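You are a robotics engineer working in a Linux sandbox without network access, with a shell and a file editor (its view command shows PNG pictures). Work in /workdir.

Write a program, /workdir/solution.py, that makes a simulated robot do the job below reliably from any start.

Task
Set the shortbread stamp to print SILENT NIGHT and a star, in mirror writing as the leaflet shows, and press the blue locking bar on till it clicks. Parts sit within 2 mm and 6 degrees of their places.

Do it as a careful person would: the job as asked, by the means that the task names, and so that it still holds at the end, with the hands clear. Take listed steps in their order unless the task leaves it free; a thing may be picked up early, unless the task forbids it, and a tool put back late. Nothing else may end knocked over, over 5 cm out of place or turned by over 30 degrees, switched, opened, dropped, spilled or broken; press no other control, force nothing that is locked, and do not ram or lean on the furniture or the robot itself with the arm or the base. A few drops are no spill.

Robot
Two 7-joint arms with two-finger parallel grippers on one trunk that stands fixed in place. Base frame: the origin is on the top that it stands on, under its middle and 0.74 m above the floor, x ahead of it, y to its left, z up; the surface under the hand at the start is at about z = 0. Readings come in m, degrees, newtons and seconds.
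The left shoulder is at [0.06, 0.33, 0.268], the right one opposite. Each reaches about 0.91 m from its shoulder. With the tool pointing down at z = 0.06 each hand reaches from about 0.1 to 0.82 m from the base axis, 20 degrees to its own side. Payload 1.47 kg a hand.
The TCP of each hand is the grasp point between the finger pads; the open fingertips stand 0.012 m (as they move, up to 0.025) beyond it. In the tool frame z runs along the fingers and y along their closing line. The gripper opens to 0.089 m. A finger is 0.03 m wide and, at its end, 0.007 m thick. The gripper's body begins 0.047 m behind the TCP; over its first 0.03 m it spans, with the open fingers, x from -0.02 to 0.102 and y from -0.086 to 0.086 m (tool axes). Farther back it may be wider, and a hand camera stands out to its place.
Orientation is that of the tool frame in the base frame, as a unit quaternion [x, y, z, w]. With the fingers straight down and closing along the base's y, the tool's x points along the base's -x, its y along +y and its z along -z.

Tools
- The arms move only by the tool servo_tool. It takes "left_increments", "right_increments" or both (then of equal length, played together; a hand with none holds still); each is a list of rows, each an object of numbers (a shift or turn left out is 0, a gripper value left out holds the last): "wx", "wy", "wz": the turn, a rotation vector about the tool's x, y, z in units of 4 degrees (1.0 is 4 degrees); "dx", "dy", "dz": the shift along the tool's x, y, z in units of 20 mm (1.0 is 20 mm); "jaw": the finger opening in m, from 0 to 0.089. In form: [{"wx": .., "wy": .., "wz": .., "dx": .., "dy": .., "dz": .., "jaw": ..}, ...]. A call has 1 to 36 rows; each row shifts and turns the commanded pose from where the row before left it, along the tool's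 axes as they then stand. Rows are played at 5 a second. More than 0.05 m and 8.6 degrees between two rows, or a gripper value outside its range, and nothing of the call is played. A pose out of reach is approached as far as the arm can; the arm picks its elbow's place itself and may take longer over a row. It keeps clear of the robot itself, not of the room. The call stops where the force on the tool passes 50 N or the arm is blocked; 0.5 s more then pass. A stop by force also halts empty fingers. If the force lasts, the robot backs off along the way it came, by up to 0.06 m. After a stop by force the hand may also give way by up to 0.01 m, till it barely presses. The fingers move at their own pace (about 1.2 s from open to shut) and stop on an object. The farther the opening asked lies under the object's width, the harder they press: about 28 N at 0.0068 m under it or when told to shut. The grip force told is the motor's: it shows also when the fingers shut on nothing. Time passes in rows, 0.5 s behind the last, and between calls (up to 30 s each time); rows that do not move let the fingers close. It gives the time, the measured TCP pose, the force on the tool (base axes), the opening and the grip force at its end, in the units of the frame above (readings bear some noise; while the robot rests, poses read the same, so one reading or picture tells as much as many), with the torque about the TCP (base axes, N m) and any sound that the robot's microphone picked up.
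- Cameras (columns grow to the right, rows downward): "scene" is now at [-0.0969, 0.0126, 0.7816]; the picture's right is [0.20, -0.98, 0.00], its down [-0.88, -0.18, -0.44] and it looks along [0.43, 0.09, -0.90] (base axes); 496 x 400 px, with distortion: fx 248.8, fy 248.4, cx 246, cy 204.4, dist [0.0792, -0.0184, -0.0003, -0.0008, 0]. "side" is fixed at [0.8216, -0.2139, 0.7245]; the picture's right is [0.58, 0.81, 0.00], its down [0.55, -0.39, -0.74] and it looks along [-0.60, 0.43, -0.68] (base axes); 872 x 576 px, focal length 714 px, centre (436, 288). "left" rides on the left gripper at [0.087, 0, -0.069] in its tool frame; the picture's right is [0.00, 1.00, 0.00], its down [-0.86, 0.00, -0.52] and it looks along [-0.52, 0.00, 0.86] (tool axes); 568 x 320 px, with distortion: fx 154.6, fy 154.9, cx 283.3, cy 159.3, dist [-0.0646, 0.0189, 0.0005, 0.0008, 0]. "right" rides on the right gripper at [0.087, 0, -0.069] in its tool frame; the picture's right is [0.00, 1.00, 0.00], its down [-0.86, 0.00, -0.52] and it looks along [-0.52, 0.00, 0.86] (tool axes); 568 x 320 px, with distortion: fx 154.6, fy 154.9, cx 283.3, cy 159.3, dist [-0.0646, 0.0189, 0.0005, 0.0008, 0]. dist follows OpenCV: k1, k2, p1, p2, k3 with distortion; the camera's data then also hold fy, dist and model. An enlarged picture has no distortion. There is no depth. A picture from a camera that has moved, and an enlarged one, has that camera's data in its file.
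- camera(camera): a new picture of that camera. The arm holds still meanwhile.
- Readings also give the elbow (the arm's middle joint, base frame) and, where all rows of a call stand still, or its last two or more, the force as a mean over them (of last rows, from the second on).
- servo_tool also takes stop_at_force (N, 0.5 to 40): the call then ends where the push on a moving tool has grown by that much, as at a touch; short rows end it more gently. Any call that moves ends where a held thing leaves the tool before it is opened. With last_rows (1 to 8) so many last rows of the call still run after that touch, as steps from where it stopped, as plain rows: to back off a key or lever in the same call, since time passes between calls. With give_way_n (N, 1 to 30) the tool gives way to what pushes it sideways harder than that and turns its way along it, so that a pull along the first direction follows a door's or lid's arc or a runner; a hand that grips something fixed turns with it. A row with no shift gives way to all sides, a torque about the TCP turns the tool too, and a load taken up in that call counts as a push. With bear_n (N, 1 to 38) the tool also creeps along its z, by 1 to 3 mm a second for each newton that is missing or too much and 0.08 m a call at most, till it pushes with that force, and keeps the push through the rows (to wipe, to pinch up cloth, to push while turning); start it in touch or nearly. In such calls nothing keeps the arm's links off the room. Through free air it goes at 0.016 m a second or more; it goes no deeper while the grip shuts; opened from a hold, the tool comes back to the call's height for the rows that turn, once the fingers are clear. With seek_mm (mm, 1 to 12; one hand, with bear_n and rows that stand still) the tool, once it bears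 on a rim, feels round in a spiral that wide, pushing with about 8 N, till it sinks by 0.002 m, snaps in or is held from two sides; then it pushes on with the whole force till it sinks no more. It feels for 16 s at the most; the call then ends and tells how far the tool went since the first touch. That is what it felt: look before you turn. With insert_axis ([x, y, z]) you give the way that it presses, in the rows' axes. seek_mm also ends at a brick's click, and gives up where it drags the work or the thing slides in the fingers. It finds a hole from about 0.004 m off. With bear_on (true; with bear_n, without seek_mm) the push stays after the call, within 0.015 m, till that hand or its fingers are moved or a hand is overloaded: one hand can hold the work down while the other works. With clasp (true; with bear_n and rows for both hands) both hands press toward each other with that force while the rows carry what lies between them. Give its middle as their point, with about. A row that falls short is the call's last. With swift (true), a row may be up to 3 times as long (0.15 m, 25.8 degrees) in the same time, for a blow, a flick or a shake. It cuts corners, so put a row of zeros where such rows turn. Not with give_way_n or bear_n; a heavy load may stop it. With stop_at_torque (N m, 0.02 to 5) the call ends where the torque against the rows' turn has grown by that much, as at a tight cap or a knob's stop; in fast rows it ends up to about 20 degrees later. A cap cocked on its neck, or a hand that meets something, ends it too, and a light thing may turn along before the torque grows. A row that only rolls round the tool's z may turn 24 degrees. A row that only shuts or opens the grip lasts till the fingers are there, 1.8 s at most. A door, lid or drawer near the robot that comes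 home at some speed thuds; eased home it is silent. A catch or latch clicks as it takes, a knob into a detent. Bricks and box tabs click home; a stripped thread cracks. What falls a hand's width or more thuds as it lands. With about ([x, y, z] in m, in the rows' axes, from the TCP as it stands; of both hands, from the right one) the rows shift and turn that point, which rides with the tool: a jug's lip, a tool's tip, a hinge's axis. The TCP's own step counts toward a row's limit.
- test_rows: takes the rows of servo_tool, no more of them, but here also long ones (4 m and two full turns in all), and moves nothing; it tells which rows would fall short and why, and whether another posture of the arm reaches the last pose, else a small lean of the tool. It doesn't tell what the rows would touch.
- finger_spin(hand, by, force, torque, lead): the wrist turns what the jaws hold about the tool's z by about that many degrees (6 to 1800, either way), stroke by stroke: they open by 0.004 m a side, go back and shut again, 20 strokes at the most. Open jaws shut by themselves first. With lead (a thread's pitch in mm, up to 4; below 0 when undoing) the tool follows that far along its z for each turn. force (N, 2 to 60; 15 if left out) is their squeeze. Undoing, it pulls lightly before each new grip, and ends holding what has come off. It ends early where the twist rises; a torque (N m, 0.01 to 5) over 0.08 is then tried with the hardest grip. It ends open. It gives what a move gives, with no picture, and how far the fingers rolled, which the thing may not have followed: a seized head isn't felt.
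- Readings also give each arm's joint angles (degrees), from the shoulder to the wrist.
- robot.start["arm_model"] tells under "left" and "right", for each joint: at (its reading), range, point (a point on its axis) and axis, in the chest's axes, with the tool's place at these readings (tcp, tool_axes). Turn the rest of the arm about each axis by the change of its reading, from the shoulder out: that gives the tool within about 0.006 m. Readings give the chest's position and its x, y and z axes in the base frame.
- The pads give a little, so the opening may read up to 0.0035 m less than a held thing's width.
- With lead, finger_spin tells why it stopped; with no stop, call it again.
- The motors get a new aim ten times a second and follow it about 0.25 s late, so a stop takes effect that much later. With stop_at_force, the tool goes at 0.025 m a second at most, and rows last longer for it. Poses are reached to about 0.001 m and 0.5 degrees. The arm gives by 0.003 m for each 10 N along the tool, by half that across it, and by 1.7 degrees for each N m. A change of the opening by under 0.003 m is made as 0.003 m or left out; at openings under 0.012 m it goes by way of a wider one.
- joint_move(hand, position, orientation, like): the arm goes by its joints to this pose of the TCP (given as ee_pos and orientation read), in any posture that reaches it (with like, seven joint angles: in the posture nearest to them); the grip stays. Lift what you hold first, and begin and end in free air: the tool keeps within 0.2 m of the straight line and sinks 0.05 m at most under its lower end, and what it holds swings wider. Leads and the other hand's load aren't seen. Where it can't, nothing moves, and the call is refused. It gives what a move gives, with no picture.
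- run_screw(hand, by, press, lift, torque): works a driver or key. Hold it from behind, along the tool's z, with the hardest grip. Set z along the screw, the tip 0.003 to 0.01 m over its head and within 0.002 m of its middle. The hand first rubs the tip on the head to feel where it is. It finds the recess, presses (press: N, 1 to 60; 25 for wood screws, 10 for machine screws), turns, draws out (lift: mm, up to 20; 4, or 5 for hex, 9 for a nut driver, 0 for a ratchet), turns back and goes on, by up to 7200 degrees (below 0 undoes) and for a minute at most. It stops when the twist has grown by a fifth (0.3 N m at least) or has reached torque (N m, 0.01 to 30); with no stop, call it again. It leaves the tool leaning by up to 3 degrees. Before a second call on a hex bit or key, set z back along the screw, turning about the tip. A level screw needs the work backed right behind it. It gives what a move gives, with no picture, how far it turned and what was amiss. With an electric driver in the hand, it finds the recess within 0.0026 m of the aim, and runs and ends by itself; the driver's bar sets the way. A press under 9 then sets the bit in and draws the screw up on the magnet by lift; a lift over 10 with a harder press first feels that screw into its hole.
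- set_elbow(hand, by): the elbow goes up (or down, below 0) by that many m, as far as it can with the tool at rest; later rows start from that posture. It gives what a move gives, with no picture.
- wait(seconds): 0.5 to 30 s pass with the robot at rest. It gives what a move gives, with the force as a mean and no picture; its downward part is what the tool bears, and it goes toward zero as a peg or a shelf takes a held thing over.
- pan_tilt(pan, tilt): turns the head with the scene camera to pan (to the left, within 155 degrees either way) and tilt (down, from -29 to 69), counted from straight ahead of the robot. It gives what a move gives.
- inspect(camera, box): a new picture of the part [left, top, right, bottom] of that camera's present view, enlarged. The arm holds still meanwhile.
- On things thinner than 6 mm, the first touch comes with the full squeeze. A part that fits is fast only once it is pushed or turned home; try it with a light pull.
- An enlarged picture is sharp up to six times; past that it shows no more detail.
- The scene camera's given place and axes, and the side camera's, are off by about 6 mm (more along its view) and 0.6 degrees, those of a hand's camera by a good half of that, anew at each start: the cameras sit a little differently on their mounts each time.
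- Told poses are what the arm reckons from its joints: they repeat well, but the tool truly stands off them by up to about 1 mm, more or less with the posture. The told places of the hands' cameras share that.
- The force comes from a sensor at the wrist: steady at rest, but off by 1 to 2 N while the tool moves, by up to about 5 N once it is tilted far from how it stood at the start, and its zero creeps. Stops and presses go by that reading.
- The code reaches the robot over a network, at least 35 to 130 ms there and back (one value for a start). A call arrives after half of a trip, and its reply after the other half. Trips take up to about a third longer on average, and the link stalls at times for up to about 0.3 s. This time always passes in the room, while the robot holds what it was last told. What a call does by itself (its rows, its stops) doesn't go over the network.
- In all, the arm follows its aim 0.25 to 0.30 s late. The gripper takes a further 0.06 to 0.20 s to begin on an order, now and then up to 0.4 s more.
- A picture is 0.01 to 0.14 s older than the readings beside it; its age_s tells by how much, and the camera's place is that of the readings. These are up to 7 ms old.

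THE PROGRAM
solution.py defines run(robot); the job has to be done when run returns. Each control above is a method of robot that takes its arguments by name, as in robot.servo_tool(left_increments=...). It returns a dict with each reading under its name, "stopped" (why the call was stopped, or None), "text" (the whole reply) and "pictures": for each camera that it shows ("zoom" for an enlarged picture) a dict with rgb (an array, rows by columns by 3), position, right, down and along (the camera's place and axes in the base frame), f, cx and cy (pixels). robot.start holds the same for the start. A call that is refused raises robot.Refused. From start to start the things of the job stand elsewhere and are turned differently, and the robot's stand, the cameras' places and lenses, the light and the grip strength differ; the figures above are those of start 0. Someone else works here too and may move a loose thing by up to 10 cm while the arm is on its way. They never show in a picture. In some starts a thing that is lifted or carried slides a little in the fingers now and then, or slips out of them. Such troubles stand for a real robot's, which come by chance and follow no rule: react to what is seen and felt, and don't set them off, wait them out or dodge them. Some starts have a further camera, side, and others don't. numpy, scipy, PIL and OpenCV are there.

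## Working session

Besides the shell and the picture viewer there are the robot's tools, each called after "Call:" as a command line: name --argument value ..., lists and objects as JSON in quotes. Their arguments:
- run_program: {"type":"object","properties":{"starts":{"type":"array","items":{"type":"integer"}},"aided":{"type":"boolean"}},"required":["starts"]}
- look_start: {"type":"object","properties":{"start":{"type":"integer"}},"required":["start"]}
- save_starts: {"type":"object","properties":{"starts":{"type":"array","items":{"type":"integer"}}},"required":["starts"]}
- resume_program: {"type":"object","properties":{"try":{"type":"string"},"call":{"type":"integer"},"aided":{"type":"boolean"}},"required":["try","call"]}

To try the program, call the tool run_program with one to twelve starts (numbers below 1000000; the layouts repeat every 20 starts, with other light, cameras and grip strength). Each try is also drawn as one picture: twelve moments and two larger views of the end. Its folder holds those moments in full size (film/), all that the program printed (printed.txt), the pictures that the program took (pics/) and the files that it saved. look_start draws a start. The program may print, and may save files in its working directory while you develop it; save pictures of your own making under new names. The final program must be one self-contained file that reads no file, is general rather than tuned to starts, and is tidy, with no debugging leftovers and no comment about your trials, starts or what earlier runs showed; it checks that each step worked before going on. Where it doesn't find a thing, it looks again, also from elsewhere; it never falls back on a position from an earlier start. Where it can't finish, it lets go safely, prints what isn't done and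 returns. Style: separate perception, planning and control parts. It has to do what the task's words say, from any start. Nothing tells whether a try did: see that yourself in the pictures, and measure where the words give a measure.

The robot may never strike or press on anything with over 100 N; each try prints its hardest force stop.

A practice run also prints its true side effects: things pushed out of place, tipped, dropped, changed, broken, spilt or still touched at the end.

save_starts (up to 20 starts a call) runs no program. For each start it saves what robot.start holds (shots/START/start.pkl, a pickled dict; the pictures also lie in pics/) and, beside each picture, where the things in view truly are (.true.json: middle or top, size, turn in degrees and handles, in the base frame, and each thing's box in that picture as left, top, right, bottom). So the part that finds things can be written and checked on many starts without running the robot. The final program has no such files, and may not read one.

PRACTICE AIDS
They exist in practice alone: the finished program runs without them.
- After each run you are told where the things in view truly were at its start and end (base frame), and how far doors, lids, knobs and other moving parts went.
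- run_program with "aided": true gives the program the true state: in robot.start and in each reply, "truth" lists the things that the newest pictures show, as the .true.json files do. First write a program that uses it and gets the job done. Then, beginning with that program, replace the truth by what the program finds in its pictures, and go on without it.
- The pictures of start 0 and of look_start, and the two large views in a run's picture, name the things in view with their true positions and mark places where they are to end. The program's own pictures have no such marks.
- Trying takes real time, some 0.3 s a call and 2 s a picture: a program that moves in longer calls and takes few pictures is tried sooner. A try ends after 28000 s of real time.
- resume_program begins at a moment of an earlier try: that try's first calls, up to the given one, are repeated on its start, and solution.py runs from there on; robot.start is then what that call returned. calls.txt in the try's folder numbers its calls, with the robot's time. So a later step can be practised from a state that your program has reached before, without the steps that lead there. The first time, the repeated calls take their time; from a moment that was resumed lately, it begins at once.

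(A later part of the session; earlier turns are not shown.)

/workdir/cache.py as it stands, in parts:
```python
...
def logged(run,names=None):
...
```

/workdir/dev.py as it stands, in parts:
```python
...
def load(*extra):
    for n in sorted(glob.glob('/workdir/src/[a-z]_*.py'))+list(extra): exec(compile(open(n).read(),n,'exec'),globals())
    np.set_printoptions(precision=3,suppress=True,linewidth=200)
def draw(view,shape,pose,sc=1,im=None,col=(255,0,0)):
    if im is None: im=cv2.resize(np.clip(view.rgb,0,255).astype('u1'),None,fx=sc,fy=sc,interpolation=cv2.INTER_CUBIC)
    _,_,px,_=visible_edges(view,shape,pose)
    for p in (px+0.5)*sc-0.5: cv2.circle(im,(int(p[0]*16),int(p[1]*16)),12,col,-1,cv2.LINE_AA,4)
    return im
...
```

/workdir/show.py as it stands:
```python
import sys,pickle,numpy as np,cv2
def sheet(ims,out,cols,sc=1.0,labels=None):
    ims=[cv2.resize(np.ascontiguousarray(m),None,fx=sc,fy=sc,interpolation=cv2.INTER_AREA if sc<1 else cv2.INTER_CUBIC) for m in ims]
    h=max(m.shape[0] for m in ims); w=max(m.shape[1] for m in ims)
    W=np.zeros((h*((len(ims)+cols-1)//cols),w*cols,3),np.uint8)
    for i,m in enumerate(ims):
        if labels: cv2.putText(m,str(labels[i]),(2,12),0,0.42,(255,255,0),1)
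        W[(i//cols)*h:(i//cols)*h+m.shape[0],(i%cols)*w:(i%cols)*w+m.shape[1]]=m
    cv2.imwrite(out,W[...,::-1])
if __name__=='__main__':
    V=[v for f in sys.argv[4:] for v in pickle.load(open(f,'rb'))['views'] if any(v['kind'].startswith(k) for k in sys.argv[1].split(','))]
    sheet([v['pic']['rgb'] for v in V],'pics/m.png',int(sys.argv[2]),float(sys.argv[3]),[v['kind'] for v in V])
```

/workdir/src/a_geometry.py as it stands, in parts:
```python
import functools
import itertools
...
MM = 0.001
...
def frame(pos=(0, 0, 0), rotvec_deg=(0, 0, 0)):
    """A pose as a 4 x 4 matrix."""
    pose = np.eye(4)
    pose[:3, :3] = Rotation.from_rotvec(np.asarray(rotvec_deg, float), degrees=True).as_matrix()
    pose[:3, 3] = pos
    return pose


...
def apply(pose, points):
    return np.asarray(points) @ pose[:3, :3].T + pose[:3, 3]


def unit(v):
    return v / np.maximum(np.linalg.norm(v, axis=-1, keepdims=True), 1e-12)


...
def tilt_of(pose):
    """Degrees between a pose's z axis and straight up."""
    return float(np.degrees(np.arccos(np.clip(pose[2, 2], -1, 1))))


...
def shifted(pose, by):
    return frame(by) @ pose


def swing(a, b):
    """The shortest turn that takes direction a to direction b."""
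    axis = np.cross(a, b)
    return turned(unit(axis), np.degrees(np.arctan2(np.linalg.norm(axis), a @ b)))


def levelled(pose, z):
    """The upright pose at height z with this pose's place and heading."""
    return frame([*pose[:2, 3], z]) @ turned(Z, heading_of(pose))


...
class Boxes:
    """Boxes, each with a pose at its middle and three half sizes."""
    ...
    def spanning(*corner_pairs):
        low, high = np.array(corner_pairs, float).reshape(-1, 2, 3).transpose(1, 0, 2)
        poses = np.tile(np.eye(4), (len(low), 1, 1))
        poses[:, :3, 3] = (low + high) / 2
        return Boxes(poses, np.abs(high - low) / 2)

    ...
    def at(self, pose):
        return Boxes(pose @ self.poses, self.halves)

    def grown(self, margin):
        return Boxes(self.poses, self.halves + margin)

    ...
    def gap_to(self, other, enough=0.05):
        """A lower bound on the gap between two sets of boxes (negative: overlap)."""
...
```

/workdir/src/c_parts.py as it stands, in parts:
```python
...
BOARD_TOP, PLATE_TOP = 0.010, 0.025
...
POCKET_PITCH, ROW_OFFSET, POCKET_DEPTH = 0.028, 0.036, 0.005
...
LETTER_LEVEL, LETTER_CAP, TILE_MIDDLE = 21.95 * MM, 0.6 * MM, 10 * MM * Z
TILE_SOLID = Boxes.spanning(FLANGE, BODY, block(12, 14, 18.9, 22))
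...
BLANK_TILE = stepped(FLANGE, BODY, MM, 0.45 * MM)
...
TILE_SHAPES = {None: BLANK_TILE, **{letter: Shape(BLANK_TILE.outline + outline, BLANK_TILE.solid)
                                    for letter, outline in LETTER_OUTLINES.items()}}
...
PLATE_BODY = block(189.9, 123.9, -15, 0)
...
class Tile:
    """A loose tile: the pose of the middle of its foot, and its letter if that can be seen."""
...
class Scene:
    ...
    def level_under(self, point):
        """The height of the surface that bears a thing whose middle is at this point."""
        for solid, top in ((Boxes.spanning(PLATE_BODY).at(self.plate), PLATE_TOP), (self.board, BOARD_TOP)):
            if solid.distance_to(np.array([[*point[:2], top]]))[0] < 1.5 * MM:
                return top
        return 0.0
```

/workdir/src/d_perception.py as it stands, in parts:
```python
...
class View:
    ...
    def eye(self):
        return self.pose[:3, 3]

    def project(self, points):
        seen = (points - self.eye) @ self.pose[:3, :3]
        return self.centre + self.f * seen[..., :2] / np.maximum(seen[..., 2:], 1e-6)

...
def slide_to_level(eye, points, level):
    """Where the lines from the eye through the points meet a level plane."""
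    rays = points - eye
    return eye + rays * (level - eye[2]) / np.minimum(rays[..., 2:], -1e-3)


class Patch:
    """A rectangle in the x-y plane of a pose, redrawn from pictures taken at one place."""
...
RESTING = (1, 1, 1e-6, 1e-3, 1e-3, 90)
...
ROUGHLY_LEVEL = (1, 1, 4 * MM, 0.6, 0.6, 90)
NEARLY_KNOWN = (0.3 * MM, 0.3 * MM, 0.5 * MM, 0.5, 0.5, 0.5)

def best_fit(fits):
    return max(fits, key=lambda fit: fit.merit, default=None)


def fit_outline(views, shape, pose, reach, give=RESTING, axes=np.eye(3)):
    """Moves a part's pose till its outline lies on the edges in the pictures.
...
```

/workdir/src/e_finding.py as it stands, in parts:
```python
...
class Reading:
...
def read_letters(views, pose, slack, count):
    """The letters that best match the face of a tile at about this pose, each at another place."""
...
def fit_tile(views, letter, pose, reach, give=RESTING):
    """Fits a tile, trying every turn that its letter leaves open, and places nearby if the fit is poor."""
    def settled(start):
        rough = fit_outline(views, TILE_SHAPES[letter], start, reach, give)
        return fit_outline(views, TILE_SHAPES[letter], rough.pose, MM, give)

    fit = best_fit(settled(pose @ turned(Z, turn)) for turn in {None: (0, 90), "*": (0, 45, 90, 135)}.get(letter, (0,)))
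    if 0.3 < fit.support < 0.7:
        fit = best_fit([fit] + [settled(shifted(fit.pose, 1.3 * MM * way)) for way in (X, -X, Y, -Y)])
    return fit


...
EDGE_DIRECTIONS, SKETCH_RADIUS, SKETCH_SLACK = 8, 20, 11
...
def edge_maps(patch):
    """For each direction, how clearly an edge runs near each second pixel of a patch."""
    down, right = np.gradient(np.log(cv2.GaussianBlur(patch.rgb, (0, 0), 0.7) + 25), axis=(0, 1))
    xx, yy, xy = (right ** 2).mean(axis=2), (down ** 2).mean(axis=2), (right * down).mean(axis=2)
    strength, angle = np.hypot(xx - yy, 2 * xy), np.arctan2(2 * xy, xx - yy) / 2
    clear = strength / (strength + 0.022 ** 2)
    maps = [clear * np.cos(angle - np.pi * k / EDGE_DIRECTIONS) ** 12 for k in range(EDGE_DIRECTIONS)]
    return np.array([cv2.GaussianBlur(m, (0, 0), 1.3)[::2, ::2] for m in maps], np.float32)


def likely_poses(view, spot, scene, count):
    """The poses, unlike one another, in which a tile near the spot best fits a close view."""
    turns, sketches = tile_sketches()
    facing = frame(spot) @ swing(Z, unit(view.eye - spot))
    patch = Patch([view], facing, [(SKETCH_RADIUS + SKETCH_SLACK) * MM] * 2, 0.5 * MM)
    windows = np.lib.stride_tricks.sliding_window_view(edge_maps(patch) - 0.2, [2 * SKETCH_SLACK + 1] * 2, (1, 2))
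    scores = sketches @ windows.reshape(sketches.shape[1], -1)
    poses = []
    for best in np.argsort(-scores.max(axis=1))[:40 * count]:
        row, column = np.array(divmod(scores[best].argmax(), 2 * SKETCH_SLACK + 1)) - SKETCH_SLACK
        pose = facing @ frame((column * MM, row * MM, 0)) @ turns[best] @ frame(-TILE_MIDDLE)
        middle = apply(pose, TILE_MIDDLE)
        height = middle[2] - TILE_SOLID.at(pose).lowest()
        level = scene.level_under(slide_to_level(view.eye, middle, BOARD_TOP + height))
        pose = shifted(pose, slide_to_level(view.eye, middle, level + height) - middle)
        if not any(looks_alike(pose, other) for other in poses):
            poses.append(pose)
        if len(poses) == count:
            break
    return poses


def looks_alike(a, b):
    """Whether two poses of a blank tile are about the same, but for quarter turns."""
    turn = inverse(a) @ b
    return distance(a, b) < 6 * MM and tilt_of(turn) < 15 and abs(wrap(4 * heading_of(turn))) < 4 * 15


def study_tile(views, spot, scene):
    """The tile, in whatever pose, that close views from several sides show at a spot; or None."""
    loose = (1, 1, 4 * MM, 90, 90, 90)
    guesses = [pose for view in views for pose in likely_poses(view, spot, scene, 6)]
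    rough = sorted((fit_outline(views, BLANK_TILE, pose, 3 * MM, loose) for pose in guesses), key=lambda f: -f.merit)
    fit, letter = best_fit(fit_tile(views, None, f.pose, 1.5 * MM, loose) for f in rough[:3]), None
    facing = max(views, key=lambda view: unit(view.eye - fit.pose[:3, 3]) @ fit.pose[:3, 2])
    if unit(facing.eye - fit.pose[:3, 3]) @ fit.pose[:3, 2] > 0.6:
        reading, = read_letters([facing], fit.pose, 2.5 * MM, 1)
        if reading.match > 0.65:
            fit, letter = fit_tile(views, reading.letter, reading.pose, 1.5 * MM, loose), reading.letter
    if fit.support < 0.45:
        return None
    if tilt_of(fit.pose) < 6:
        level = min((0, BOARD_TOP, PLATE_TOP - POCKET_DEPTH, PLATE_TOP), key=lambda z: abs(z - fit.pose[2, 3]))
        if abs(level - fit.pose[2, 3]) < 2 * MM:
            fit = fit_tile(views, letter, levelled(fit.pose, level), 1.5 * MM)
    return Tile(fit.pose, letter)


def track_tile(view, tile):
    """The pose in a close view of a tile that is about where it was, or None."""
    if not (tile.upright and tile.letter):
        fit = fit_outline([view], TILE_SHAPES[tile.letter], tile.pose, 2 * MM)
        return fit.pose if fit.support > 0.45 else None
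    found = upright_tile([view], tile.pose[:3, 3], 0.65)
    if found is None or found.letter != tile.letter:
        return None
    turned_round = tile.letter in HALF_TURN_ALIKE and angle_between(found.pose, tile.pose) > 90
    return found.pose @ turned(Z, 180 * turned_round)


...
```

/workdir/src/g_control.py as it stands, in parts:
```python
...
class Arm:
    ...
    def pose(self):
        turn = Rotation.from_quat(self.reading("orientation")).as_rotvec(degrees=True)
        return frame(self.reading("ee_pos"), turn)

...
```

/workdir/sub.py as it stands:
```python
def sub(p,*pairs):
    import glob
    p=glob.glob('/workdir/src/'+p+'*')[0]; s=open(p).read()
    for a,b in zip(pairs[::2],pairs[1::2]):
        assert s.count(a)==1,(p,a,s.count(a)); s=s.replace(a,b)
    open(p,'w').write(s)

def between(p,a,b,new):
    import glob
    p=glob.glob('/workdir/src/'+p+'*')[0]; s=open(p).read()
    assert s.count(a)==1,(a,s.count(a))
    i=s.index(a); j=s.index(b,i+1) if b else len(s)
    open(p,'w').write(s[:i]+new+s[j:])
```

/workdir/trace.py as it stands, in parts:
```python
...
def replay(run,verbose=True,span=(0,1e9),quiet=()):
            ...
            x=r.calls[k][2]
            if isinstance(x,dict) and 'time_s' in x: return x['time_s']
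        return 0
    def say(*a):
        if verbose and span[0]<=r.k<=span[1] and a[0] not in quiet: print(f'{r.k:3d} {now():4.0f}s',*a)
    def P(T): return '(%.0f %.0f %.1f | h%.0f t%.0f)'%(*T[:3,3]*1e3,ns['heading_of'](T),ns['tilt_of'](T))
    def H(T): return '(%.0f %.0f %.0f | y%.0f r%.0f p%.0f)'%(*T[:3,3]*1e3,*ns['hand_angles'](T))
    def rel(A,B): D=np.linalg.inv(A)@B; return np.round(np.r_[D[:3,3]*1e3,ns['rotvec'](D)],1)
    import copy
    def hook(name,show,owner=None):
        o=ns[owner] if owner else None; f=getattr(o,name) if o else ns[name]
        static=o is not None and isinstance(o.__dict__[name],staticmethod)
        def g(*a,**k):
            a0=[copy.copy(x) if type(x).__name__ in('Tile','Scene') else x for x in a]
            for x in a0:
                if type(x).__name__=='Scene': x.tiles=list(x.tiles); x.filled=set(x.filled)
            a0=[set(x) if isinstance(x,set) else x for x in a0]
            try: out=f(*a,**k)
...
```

View /workdir/pics/m.png

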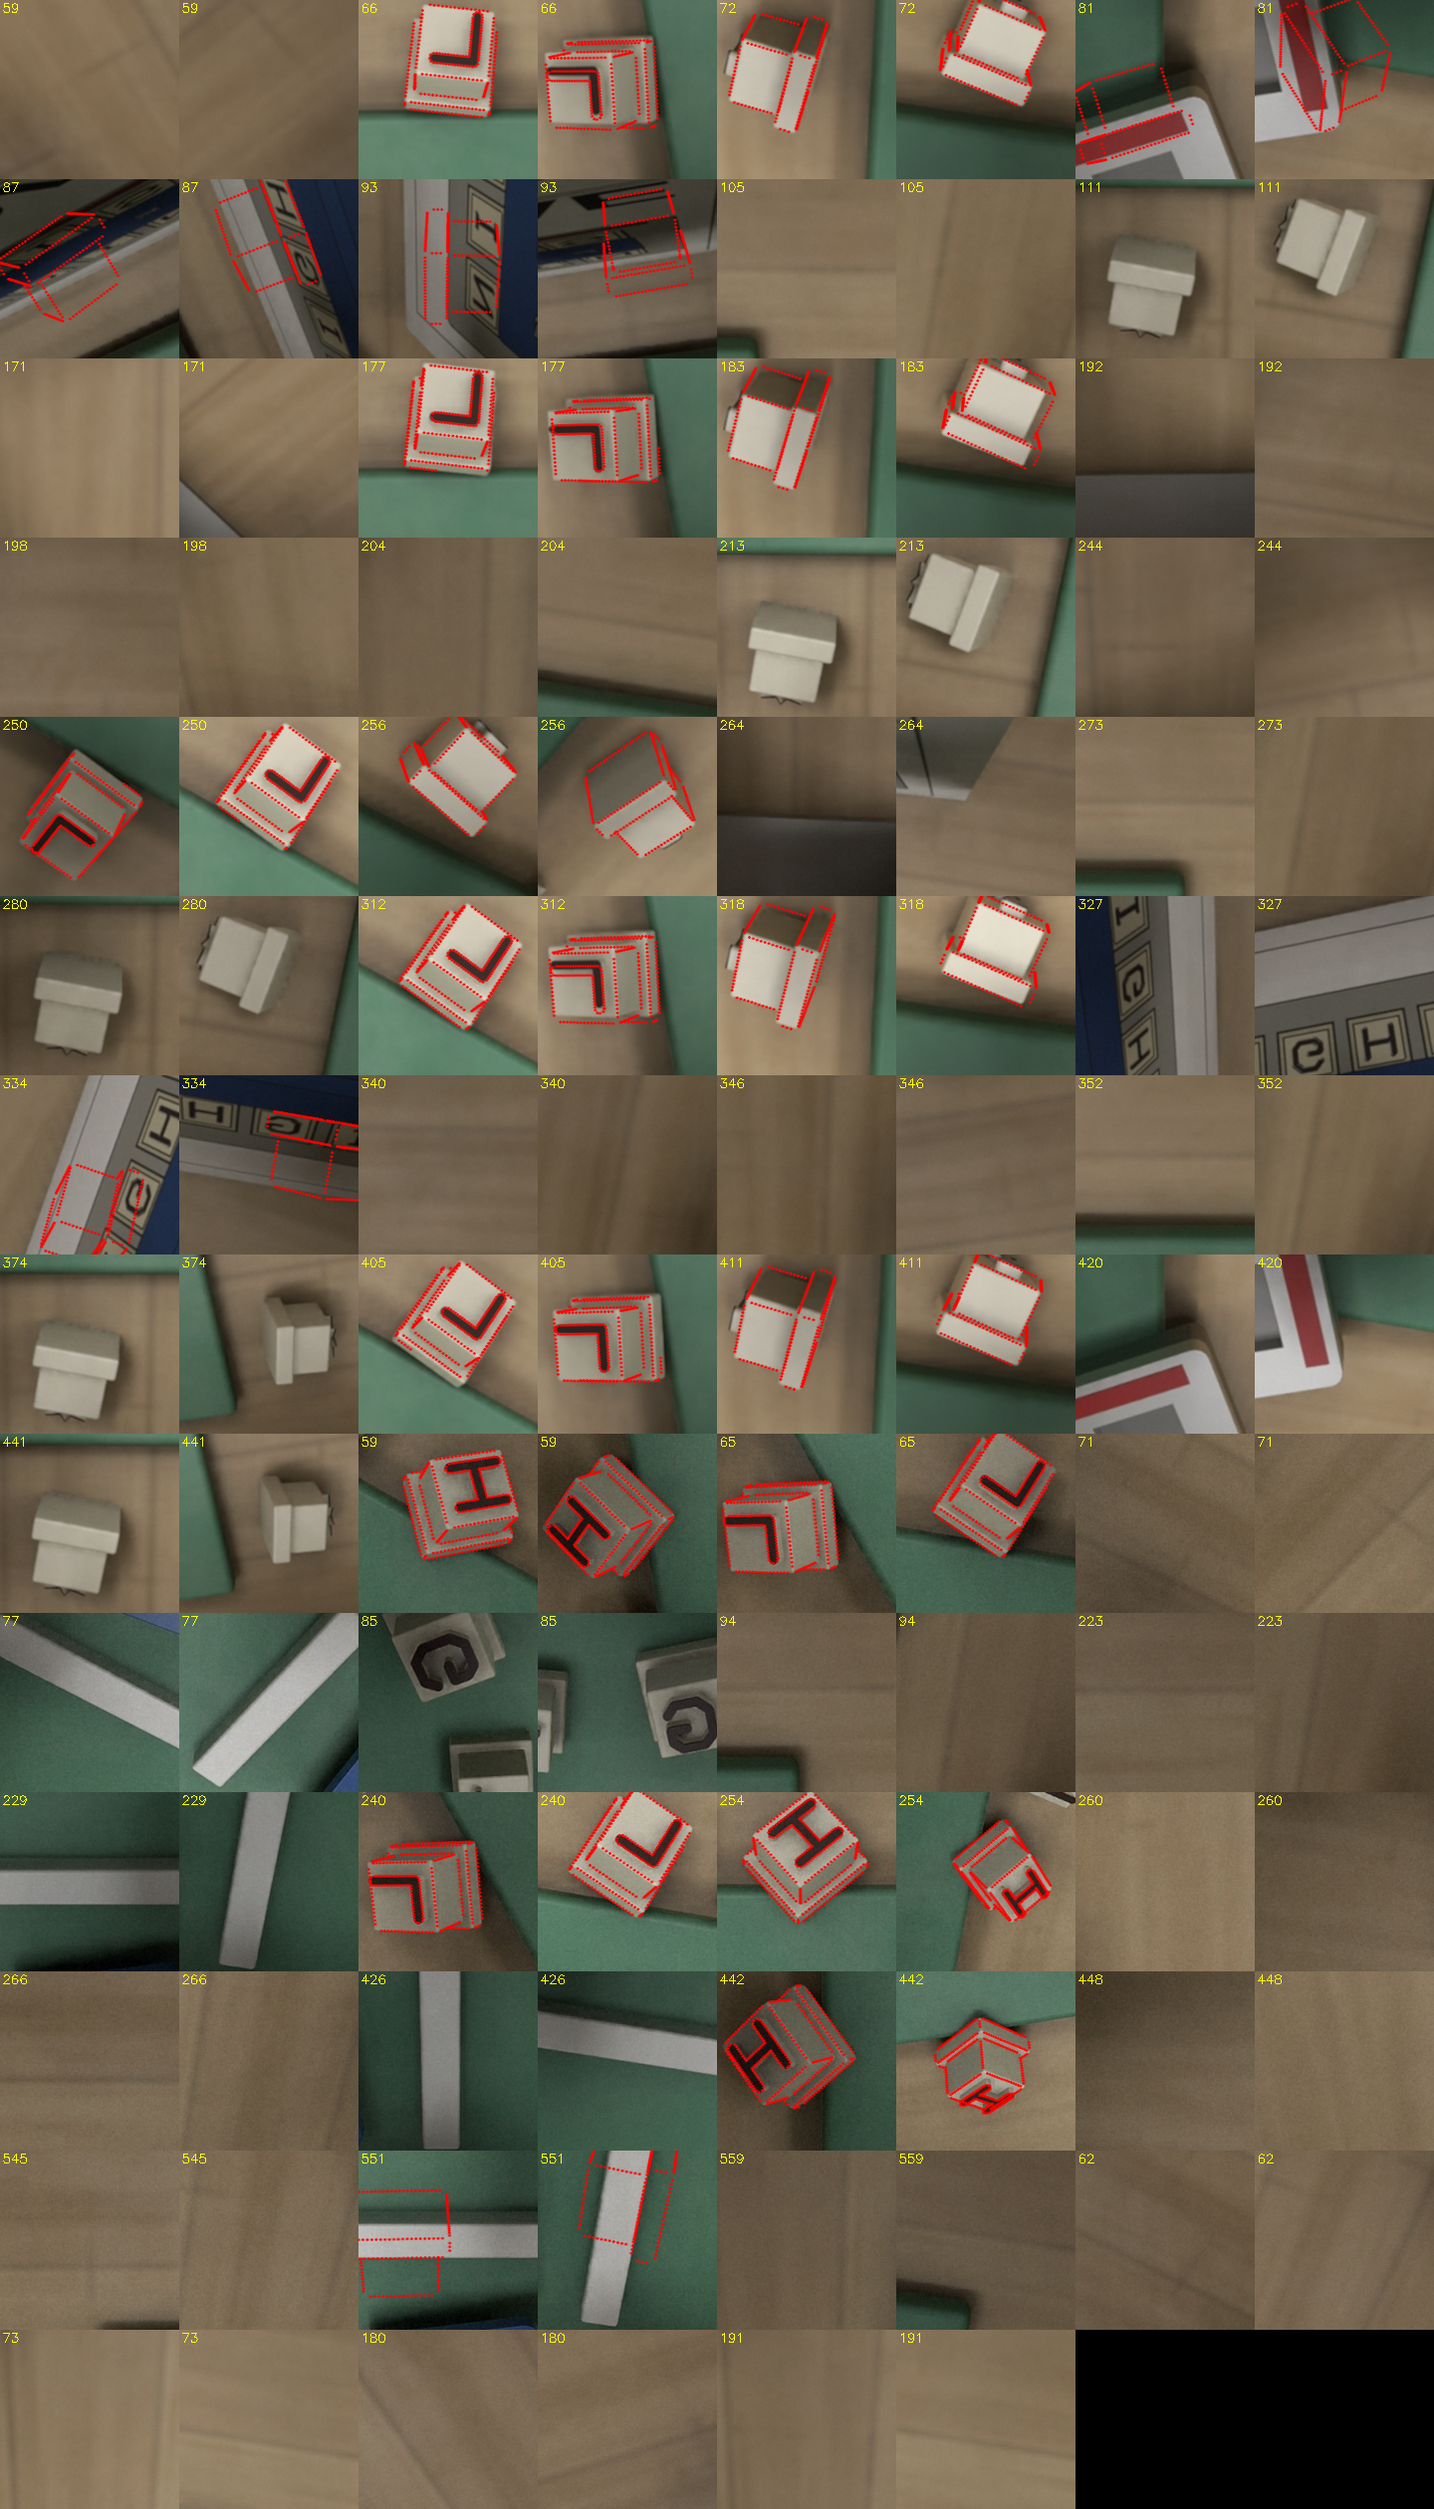

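```bash
cd /workdir; cat > t.py <<'E'
import dev,sys; dev.load(); from dev import *
from cache import logged
ims=[]
for n,k,(V,spot,scene),o in logged('011_start9',['study_tile']):
    if k not in (111,374): continue
    loose = (1, 1, 4 * MM, 90, 90, 90)
    for i,view in enumerate(V):
        for p in likely_poses(view, spot, scene, 3):
            f=fit_outline(V,BLANK_TILE,p,3*MM,loose); g=fit_outline([view],BLANK_TILE,p,2*MM,(1,1,1e-4,90,90,90))
            print(k,i,(apply(p,TILE_MIDDLE)*1e3).round(),round(tilt_of(p)),p[:2,2].round(2),'joint %.2f'%f.support,round(tilt_of(f.pose)),'own %.2f'%g.support,round(tilt_of(g.pose)),g.pose[:2,2].round(2),(apply(g.pose,TILE_MIDDLE)*1e3).round(1),view.eye.round(2))
            c=view.project(spot).astype(int)*2; im=np.pad(draw(view,BLANK_TILE,g.pose,2),((130,130),(130,130),(0,0))); ims.append(im[c[1]:c[1]+260,c[0]:c[0]+260])
sheet(ims,'pics/m.png',6)
E
python3 t.py
```

```text
111 0 [ 199. -410.   15.] 35 [-0.58  0.02] joint 0.28 32 own 0.32 37 [-0.6   0.06] [ 199.1 -410.    14.4] [ 0.2  -0.39  0.22]
111 0 [ 201. -410.   14.] 27 [0.45 0.06] joint 0.27 30 own 0.26 26 [0.44 0.06] [ 201.  -409.9   14.4] [ 0.2  -0.39  0.22]
111 0 [ 201. -410.   16.] 53 [ 0.8  -0.04] joint 0.22 51 own 0.32 51 [0.77 0.05] [ 201.1 -409.8   16.1] [ 0.2  -0.39  0.22]
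111 1 [ 197. -413.   17.] 44 [-0.69 -0.11] joint 0.26 45 own 0.31 45 [-0.7  -0.12] [ 197.  -412.6   16.6] [ 0.17 -0.43  0.22]
111 1 [ 197. -412.   17.] 38 [ 0.6  -0.13] joint 0.27 35 own 0.31 38 [ 0.6  -0.13] [ 196.4 -412.    16.8] [ 0.17 -0.43  0.22]
111 1 [ 198. -412.   15.] 20 [ 0.32 -0.1 ] joint 0.24 18 own 0.27 19 [ 0.32 -0.07] [ 198.3 -411.4   14.7] [ 0.17 -0.43  0.22]
374 0 [ 199. -410.   15.] 35 [-0.58  0.02] joint 0.30 34 own 0.32 37 [-0.61  0.03] [ 199.  -410.4   14.5] [ 0.2  -0.39  0.22]
374 0 [ 200. -410.   16.] 53 [ 0.8  -0.05] joint 0.28 46 own 0.32 42 [ 0.66 -0.06] [ 200.8 -410.2   17.3] [ 0.2  -0.39  0.22]
374 0 [ 200. -410.   15.] 36 [0.58 0.02] joint 0.31 39 own 0.35 36 [0.59 0.01] [ 199.9 -410.3   15.2] [ 0.2  -0.39  0.22]
374 1 [ 203. -410.   15.] 87 [ 0.05 -1.  ] joint 0.27 89 own 0.33 89 [ 0.06 -1.  ] [ 203.1 -410.1   14.8] [ 0.32 -0.44  0.25]
374 1 [ 198. -413.   17.] 64 [ 0.89 -0.15] joint 0.22 63 own 0.29 64 [ 0.88 -0.19] [ 197.8 -413.2   17.3] [ 0.32 -0.44  0.25]
374 1 [ 199. -413.   16.] 77 [0.09 0.97] joint 0.35 77 own 0.47 75 [0.11 0.96] [ 199.  -412.9   16.2] [ 0.32 -0.44  0.25]
```

View /workdir/pics/m.png

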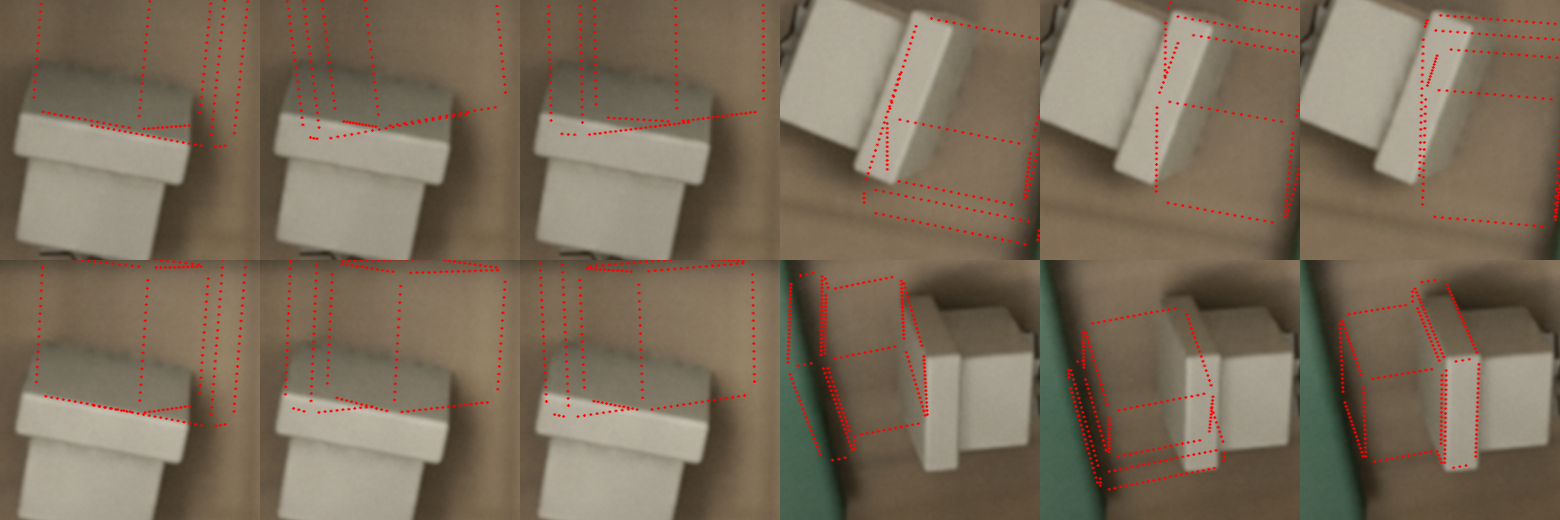

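```bash
cd /workdir; cat > t.py <<'E'
import dev,sys; dev.load(); from dev import *
from cache import logged
ims=[]
for n,k,(V,spot,scene),o in logged('011_start9',['study_tile']):
    if k not in (111,72): continue
    for view in V:
        facing = frame(spot) @ swing(Z, unit(view.eye - spot))
        patch = Patch([view], facing, [(SKETCH_RADIUS + SKETCH_SLACK) * MM] * 2, 0.5 * MM)
        M=edge_maps(patch); ims.append(cv2.resize(patch.rgb.astype('u1'),(250,250))); ims.append(cv2.resize(np.dstack([(M.max(0)*255).astype('u1')]*3),(250,250),interpolation=0))
sheet(ims,'pics/m.png',4)
E
python3 t.py
```

```text
(no output)
```

View /workdir/pics/m.png

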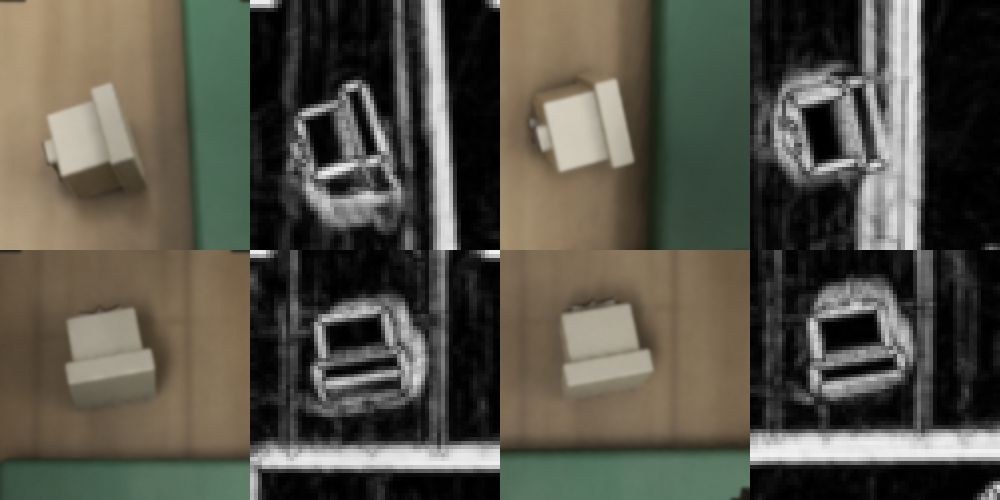

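```bash
cd /workdir; cat > t2.py <<'E'
from sub import sub,between
sub('e_','''    clear = strength / (strength + 0.022 ** 2)
    maps = [clear * np.cos(angle - np.pi * k / EDGE_DIRECTIONS) ** 12 for k in range(EDGE_DIRECTIONS)]
    return np.array([cv2.GaussianBlur(m, (0, 0), 1.3)[::2, ::2] for m in maps], np.float32)
''','''    clear, (rows, columns) = strength / (strength + 0.02 ** 2), np.indices(angle.shape, np.float32)
    for way in (-1, 1):
        clear *= strength >= cv2.remap(strength, columns + way * np.cos(angle), rows + way * np.sin(angle), cv2.INTER_LINEAR)
    maps = [clear * np.cos(angle - np.pi * k / EDGE_DIRECTIONS) ** 12 for k in range(EDGE_DIRECTIONS)]
    return np.array([3.2 * cv2.GaussianBlur(m, (0, 0), 1.5)[::2, ::2] for m in maps], np.float32)
''')
between('e_','def study_tile(','def track_tile(','''def rested(pose):
    """A tile's pose, moved onto the nearest of the levels that can bear it."""
    lowest = TILE_SOLID.at(pose).lowest()
    level = min((0, BOARD_TOP, PLATE_TOP - POCKET_DEPTH, PLATE_TOP), key=lambda z: abs(z - lowest))
    return levelled(pose, level) if tilt_of(pose) < 6 else shifted(pose, (level - lowest) * Z)


def study_tile(views, spot, scene):
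    """The tile, in whatever pose, that close views from several sides show at a spot; or None."""
    loose = (1, 1, 4 * MM, 90, 90, 90)

    def refined(letter, pose):
        """The fit with every view shifted by the little that its arm may have stood off."""
        pose = fit_outline(views, TILE_SHAPES[letter], pose, 3 * MM, loose).pose
        offsets = [fit_outline([view], TILE_SHAPES[letter], pose, 2 * MM, SLIPPED).pose - pose for view in views]
        agreed = [view.shifted(-offset[:3, 3]) for view, offset in zip(views, offsets)]
        return fit_tile(agreed, letter, pose, 1.5 * MM, loose)

    guesses = [pose for view in views for pose in likely_poses(view, spot, scene, 5)]
    rough = sorted((fit_outline(views, BLANK_TILE, pose, 3 * MM, loose) for pose in guesses), key=lambda f: -f.merit)
    fit, letter = best_fit(refined(None, f.pose) for f in rough[:3]), None
    facing = max(views, key=lambda view: unit(view.eye - fit.pose[:3, 3]) @ fit.pose[:3, 2])
    if unit(facing.eye - fit.pose[:3, 3]) @ fit.pose[:3, 2] > 0.6:
        reading, = read_letters([facing], fit.pose, 2.5 * MM, 1)
        if reading.match > 0.65:
            fit, letter = refined(reading.letter, reading.pose), reading.letter
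    return Tile(rested(fit.pose), letter) if fit.support > 0.58 else None


''')
sub('d_','NEARLY_KNOWN =','SLIPPED = (MM, MM, 1e-6, 1e-3, 1e-3, 1e-3)\nNEARLY_KNOWN =',
'''    def project(self''','''    def shifted(self, by):
        view = copy.copy(self)
        view.pose = shifted(self.pose, by)
        return view

    def project(self''')
sub('a_','import functools','import copy\nimport functools')
E
python3 t2.py; cat > t_study.py <<'E'
import dev,sys; dev.load(); from dev import *
from cache import logged
ims=[]; labs=[]
last=[]
bf=dev.rested
def spy(p): last.append(p); return bf(p)
dev.rested=spy
ft=dev.fit_tile; sup=[]
def spy2(*a): f=ft(*a); sup.append(f.support); return f
dev.fit_tile=spy2
for run in sys.argv[2:]:
    for n,k,(V,spot,scene),o in logged(run,['study_tile']):
        if spot[0]>0.477 and k not in(87,93,334): continue
        sup.clear(); tile=study_tile(V,spot,scene)
        print(k,(spot[:2]*1e3).round(),np.round(sup,2),tile and (tile.letter,(tile.middle*1e3).round(1),round(tilt_of(tile.pose)),'low %.1f'%(TILE_SOLID.at(last[-1]).lowest()*1e3)))
        for v in V:
            im=draw(v,TILE_SHAPES[tile.letter],tile.pose) if tile else np.clip(v.rgb,0,255).astype('u1')
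            c=v.project(tile.middle if tile else spot).astype(int); im=np.pad(im,((80,80),(80,80),(0,0))); ims.append(im[c[1]:c[1]+160,c[0]:c[0]+160]); labs.append(k)
if sys.argv[1]=='1': sheet(ims,'pics/m.png',8,1,labs)
E
python3 t_study.py 0 011_start9 011_start5
```

```text
66 [157. 185.] [0.72 0.43 0.57 0.61] ('L', array([150. , 186.4,  14.7]), 29, 'low -5.5')
72 [147. 134.] [0.54 0.65 0.55] (None, array([139. , 134.5,  10.9]), 101, 'low -1.2')
81 [ 164. -162.] [0.38 0.45 0.25] None
87 [ 482. -200.] [0.56 0.48 0.43] None
93 [ 486. -232.] [0.38 0.32 0.34] None
111 [ 199. -420.] [0.72 0.63 0.58] (None, array([ 194.1, -426.6,   10.9]), 101, 'low -0.7')
177 [157. 185.] [0.64 0.52 0.54 0.64] ('L', array([150. , 186.5,  14.8]), 29, 'low -5.7')
183 [147. 134.] [0.53 0.62 0.53] (None, array([138.8, 134.3,  11.1]), 101, 'low -0.8')
213 [ 199. -418.] [0.6  0.34 0.34] (None, array([ 194.5, -428.6,   11.6]), 92, 'low 0.6')
250 [156. 186.] [0.69 0.69 0.62 0.69] ('L', array([149.7, 186.9,  14.5]), 28, 'low -3.1')
256 [145. 134.] [0.6 0.6 0.4] (None, array([139.3, 134.9,  11. ]), 101, 'low -1.3')
280 [ 198. -420.] [0.42 0.22 0.34] None
312 [156. 185.] [0.59 0.46 0.51 0.59] ('L', array([149.3, 187.3,  14.2]), 26, 'low -6.2')
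318 [146. 134.] [0.65 0.57 0.65] (None, array([139.1, 134.9,  11. ]), 101, 'low -1.4')
334 [ 558. -155.] [0.49 0.47 0.49] None
352 [ 476. -335.] [0.35 0.23 0.33] None
374 [ 199. -418.] [0.78 0.78 0.43] (None, array([ 194.5, -426.8,   10.9]), 101, 'low -0.1')
405 [156. 187.] [0.56 0.52 0.53 0.61] ('L', array([149.2, 187.1,  14.2]), 26, 'low -6.0')
411 [145. 135.] [0.58 0.67 0.55] (None, array([139. , 134.7,  10.9]), 101, 'low -1.6')
420 [ 164. -162.] [0.37 0.35 0.41] None
441 [ 199. -419.] [0.8 0.8 0.4] (None, array([ 194.5, -427.1,   10.9]), 101, 'low -0.6')
59 [163. 223.] [0.76 0.58 0.58 0.79] ('H', array([156.4, 223.6,  16.7]), 30, 'low -0.8')
65 [159. 182.] [0.79 0.66 0.68 0.82] ('L', array([150.1, 183.3,  14.6]), 30, 'low -0.1')
77 [401.  45.] [0.44 0.42 0.33] None
85 [ 347. -161.] [0.43 0.42 0.45] None
94 [ 475. -346.] [0.4  0.38 0.42] None
223 [ 475. -402.] [0.15 0.12 0.11] None
229 [402.  45.] [0.43 0.34 0.31] None
240 [158. 182.] [0.76 0.64 0.64 0.78] ('L', array([150. , 183. ,  14.6]), 30, 'low -1.7')
254 [163. 224.] [0.79 0.64 0.54 0.82] ('H', array([155.9, 223.4,  16.6]), 29, 'low -0.2')
426 [401.  44.] [0.43 0.43 0.43] None
442 [162. 221.] [0.75 0.72 0.65 0.79] ('H', array([156.2, 223.2,  16.6]), 29, 'low -0.9')
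551 [402.  45.] [0.43 0.47 0.45] None
```

```bash
cd /workdir; cat > t2.py <<'E'
from sub import sub,between
between('e_','def rested(','def track_tile(','''def rested(pose, scene, eye):
    """A tile's pose, slid along the line of sight till it rests on the table, the board or the plate."""
    middle, lowest = apply(pose, TILE_MIDDLE), TILE_SOLID.at(pose).lowest()
    bearers = (scene.board + Boxes.spanning(PLATE_BODY).at(scene.plate)).grown(np.array([-2.5, -2.5, -1.5]) * MM)
    for level in (0, BOARD_TOP, np.clip(lowest, PLATE_TOP - POCKET_DEPTH, PLATE_TOP)):
        resting = shifted(pose, slide_to_level(eye, middle, level + middle[2] - lowest) - middle)
        if TILE_SOLID.at(resting).gap_to(bearers) > 0:
            break
    return resting


def study_tile(views, spot, scene):
    """The tile, in whatever pose, that close views from several sides show at a spot; or None."""
    loose, eye = (1, 1, 0.2 * MM, 90, 90, 90), np.mean([view.eye for view in views], axis=0)

    def refined(letter, pose):
        """The fit with every view shifted by the little that its arm may have stood off."""
        pose = rested(pose, scene, eye)
        offsets = [fit_outline([view], TILE_SHAPES[letter], pose, 3 * MM, SLIPPED).pose - pose for view in views]
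        agreed = [view.shifted(np.mean(offsets, axis=0)[:3, 3] - offset[:3, 3]) for view, offset in zip(views, offsets)]
        return fit_tile(agreed, letter, pose + np.mean(offsets, axis=0), 2 * MM, loose)

    guesses = [pose for view in views for pose in likely_poses(view, spot, scene, 6)]
    rough = sorted((fit_outline(views, BLANK_TILE, pose, 3 * MM, loose) for pose in guesses), key=lambda f: -f.merit)
    fit, letter = refined(None, best_fit(refined(None, f.pose) for f in rough[:3]).pose), None
    facing = max(views, key=lambda view: unit(view.eye - fit.pose[:3, 3]) @ fit.pose[:3, 2])
    if unit(facing.eye - fit.pose[:3, 3]) @ fit.pose[:3, 2] > 0.6:
        reading, = read_letters([facing], fit.pose, 2.5 * MM, 1)
        if reading.match > 0.65:
            fit, letter = refined(reading.letter, shifted(reading.pose, (fit.pose - reading.pose)[:3, 3])), reading.letter
    if fit.support < 0.6:
        return None
    pose = levelled(fit.pose, fit.pose[2, 3]) if tilt_of(fit.pose) < 6 else fit.pose
    return Tile(rested(pose, scene, eye), letter)


''')
sub('e_','''        middle = apply(pose, TILE_MIDDLE)
        height = middle[2] - TILE_SOLID.at(pose).lowest()
        level = scene.level_under(slide_to_level(view.eye, middle, BOARD_TOP + height))
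        pose = shifted(pose, slide_to_level(view.eye, middle, level + height) - middle)
        if not any(looks_alike(pose, other) for other in poses):
            poses.append(pose)
        if len(poses) == count:
            break
    return poses
''','''        if not any(looks_alike(pose, other) for other in poses):
            poses.append(pose)
        if len(poses) == count:
            break
    return [rested(pose, scene, view.eye) for pose in poses]
''','''        fit = best_fit([fit] + [settled(shifted(fit.pose, 1.3 * MM * way)) for way in (X, -X, Y, -Y)])
''','''        starts = [shifted(fit.pose, 1.3 * MM * way) for way in (X, -X, Y, -Y)]
        if give is not RESTING:
            starts += [fit.pose @ frame(TILE_MIDDLE, 9 * way) @ frame(-TILE_MIDDLE) for way in (X, -X, Y, -Y)]
        fit = best_fit([fit, *map(settled, starts)])
''','if 0.3 < fit.support < 0.7:','if 0.3 < fit.support < 0.72:')
E
python3 t2.py; sed -i 's/def spy(p): last.append(p); return bf(p)/def spy(p,*a): last.append(p); return bf(p,*a)/' t_study.py; time python3 t_study.py 0 011_start9 011_start5
```

```text
66 [157. 185.] [0.72 0.57 0.51 0.73 0.74] ('L', array([149.6, 187.1,  14.5]), 28, 'low -0.5')
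72 [147. 134.] [0.54 0.53 0.46 0.56] None
81 [ 164. -162.] [0.41 0.36 0.43 0.43] None
87 [ 482. -200.] [0.54 0.5  0.46 0.53] None
93 [ 486. -232.] [0.39 0.34 0.32 0.4 ] None
111 [ 199. -420.] [0.73 0.59 0.62 0.73] (None, array([ 194.3, -426.6,   10.9]), 101, 'low -0.0')
177 [157. 185.] [0.75 0.52 0.5  0.75 0.76] ('L', array([149.5, 187.1,  14.5]), 27, 'low -0.4')
183 [147. 134.] [0.46 0.54 0.63 0.65] (None, array([138.9, 134.8,  10.9]), 101, 'low -0.1')
213 [ 199. -418.] [0.6  0.33 0.34 0.61] (None, array([ 194.1, -429.1,   11.6]), 91, 'low 1.6')
250 [156. 186.] [0.73 0.51 0.72 0.75 0.77] ('L', array([149.8, 186.9,  14.5]), 28, 'low -0.5')
256 [145. 134.] [0.61 0.61 0.44 0.61] (None, array([139.2, 134.4,  11. ]), 100, 'low -0.0')
280 [ 198. -420.] [0.43 0.33 0.37 0.43] None
312 [156. 185.] [0.61 0.48 0.57 0.73 0.76] ('L', array([149.5, 187.2,  14.5]), 28, 'low -0.4')
318 [146. 134.] [0.64 0.6  0.52 0.64] (None, array([138.4, 135.3,  11.1]), 99, 'low 0.0')
334 [ 558. -155.] [0.5  0.49 0.49 0.51] None
352 [ 476. -335.] [0.33 0.22 0.23 0.33] None
374 [ 199. -418.] [0.78 0.62 0.44 0.78] (None, array([ 194.5, -426.8,   10.9]), 101, 'low 0.0')
405 [156. 187.] [0.54 0.44 0.61 0.73 0.75] ('L', array([149.6, 187.1,  14.5]), 28, 'low -0.4')
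411 [145. 135.] [0.57 0.67 0.53 0.68] (None, array([138.8, 135.1,  10.9]), 101, 'low -0.1')
420 [ 164. -162.] [0.42 0.4  0.37 0.43] None
441 [ 199. -419.] [0.81 0.54 0.41 0.81] (None, array([ 194.8, -426.8,   10.9]), 101, 'low 0.0')
59 [163. 223.] [0.73 0.73 0.55 0.79 0.8 ] ('H', array([156.3, 223.6,  16.7]), 30, 'low -0.5')
65 [159. 182.] [0.79 0.64 0.78 0.79 0.82] ('L', array([150.1, 183.3,  14.6]), 29, 'low 0.1')
77 [401.  45.] [0.34 0.42 0.32 0.42] None
85 [ 347. -161.] [0.43 0.43 0.45 0.42] None
94 [ 475. -346.] [0.36 0.38 0.35 0.38] None
223 [ 475. -402.] [0.13 0.1  0.16 0.16] None
229 [402.  45.] [0.44 0.43 0.34 0.44] None
240 [158. 182.] [0.78 0.74 0.63 0.79 0.8 ] ('L', array([150. , 183.1,  14.7]), 29, 'low -0.3')
254 [163. 224.] [0.8  0.67 0.48 0.8  0.81] ('H', array([155.9, 223.3,  16.6]), 29, 'low -0.3')
426 [401.  44.] [0.44 0.43 0.43 0.44] None
442 [162. 221.] [0.74 0.55 0.59 0.75 0.8 ] ('H', array([156.4, 223.2,  16.6]), 29, 'low 0.1')
551 [402.  45.] [0.49 0.45 0.37 0.51] None
real	1m18.224s
user	1m18.681s
sys	0m0.370s
```

```bash
cd /workdir; cat > t.py <<'E'
import dev,sys; dev.load(); from dev import *
from cache import logged
ims=[]; labs=[]
ft=dev.fit_tile; last=[]
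def spy2(*a): f=ft(*a); last.append((a[0],f)); return f
dev.fit_tile=spy2
for n,k,(V,spot,scene),o in logged('011_start9',['study_tile']):
    if k not in (72,256,213,280,411): continue
    study_tile(V,spot,scene); W,f=last[-1]
    for v in W:
        c=v.project(apply(f.pose,TILE_MIDDLE)).astype(int)*2; im=np.pad(draw(v,BLANK_TILE,f.pose,2),((150,150),(150,150),(0,0))); ims.append(im[c[1]:c[1]+300,c[0]:c[0]+300]); labs.append(f'{k} {f.support:.2f}')
sheet(ims,'pics/m.png',4,1,labs)
E
python3 t.py
```

```text
(no output)
```

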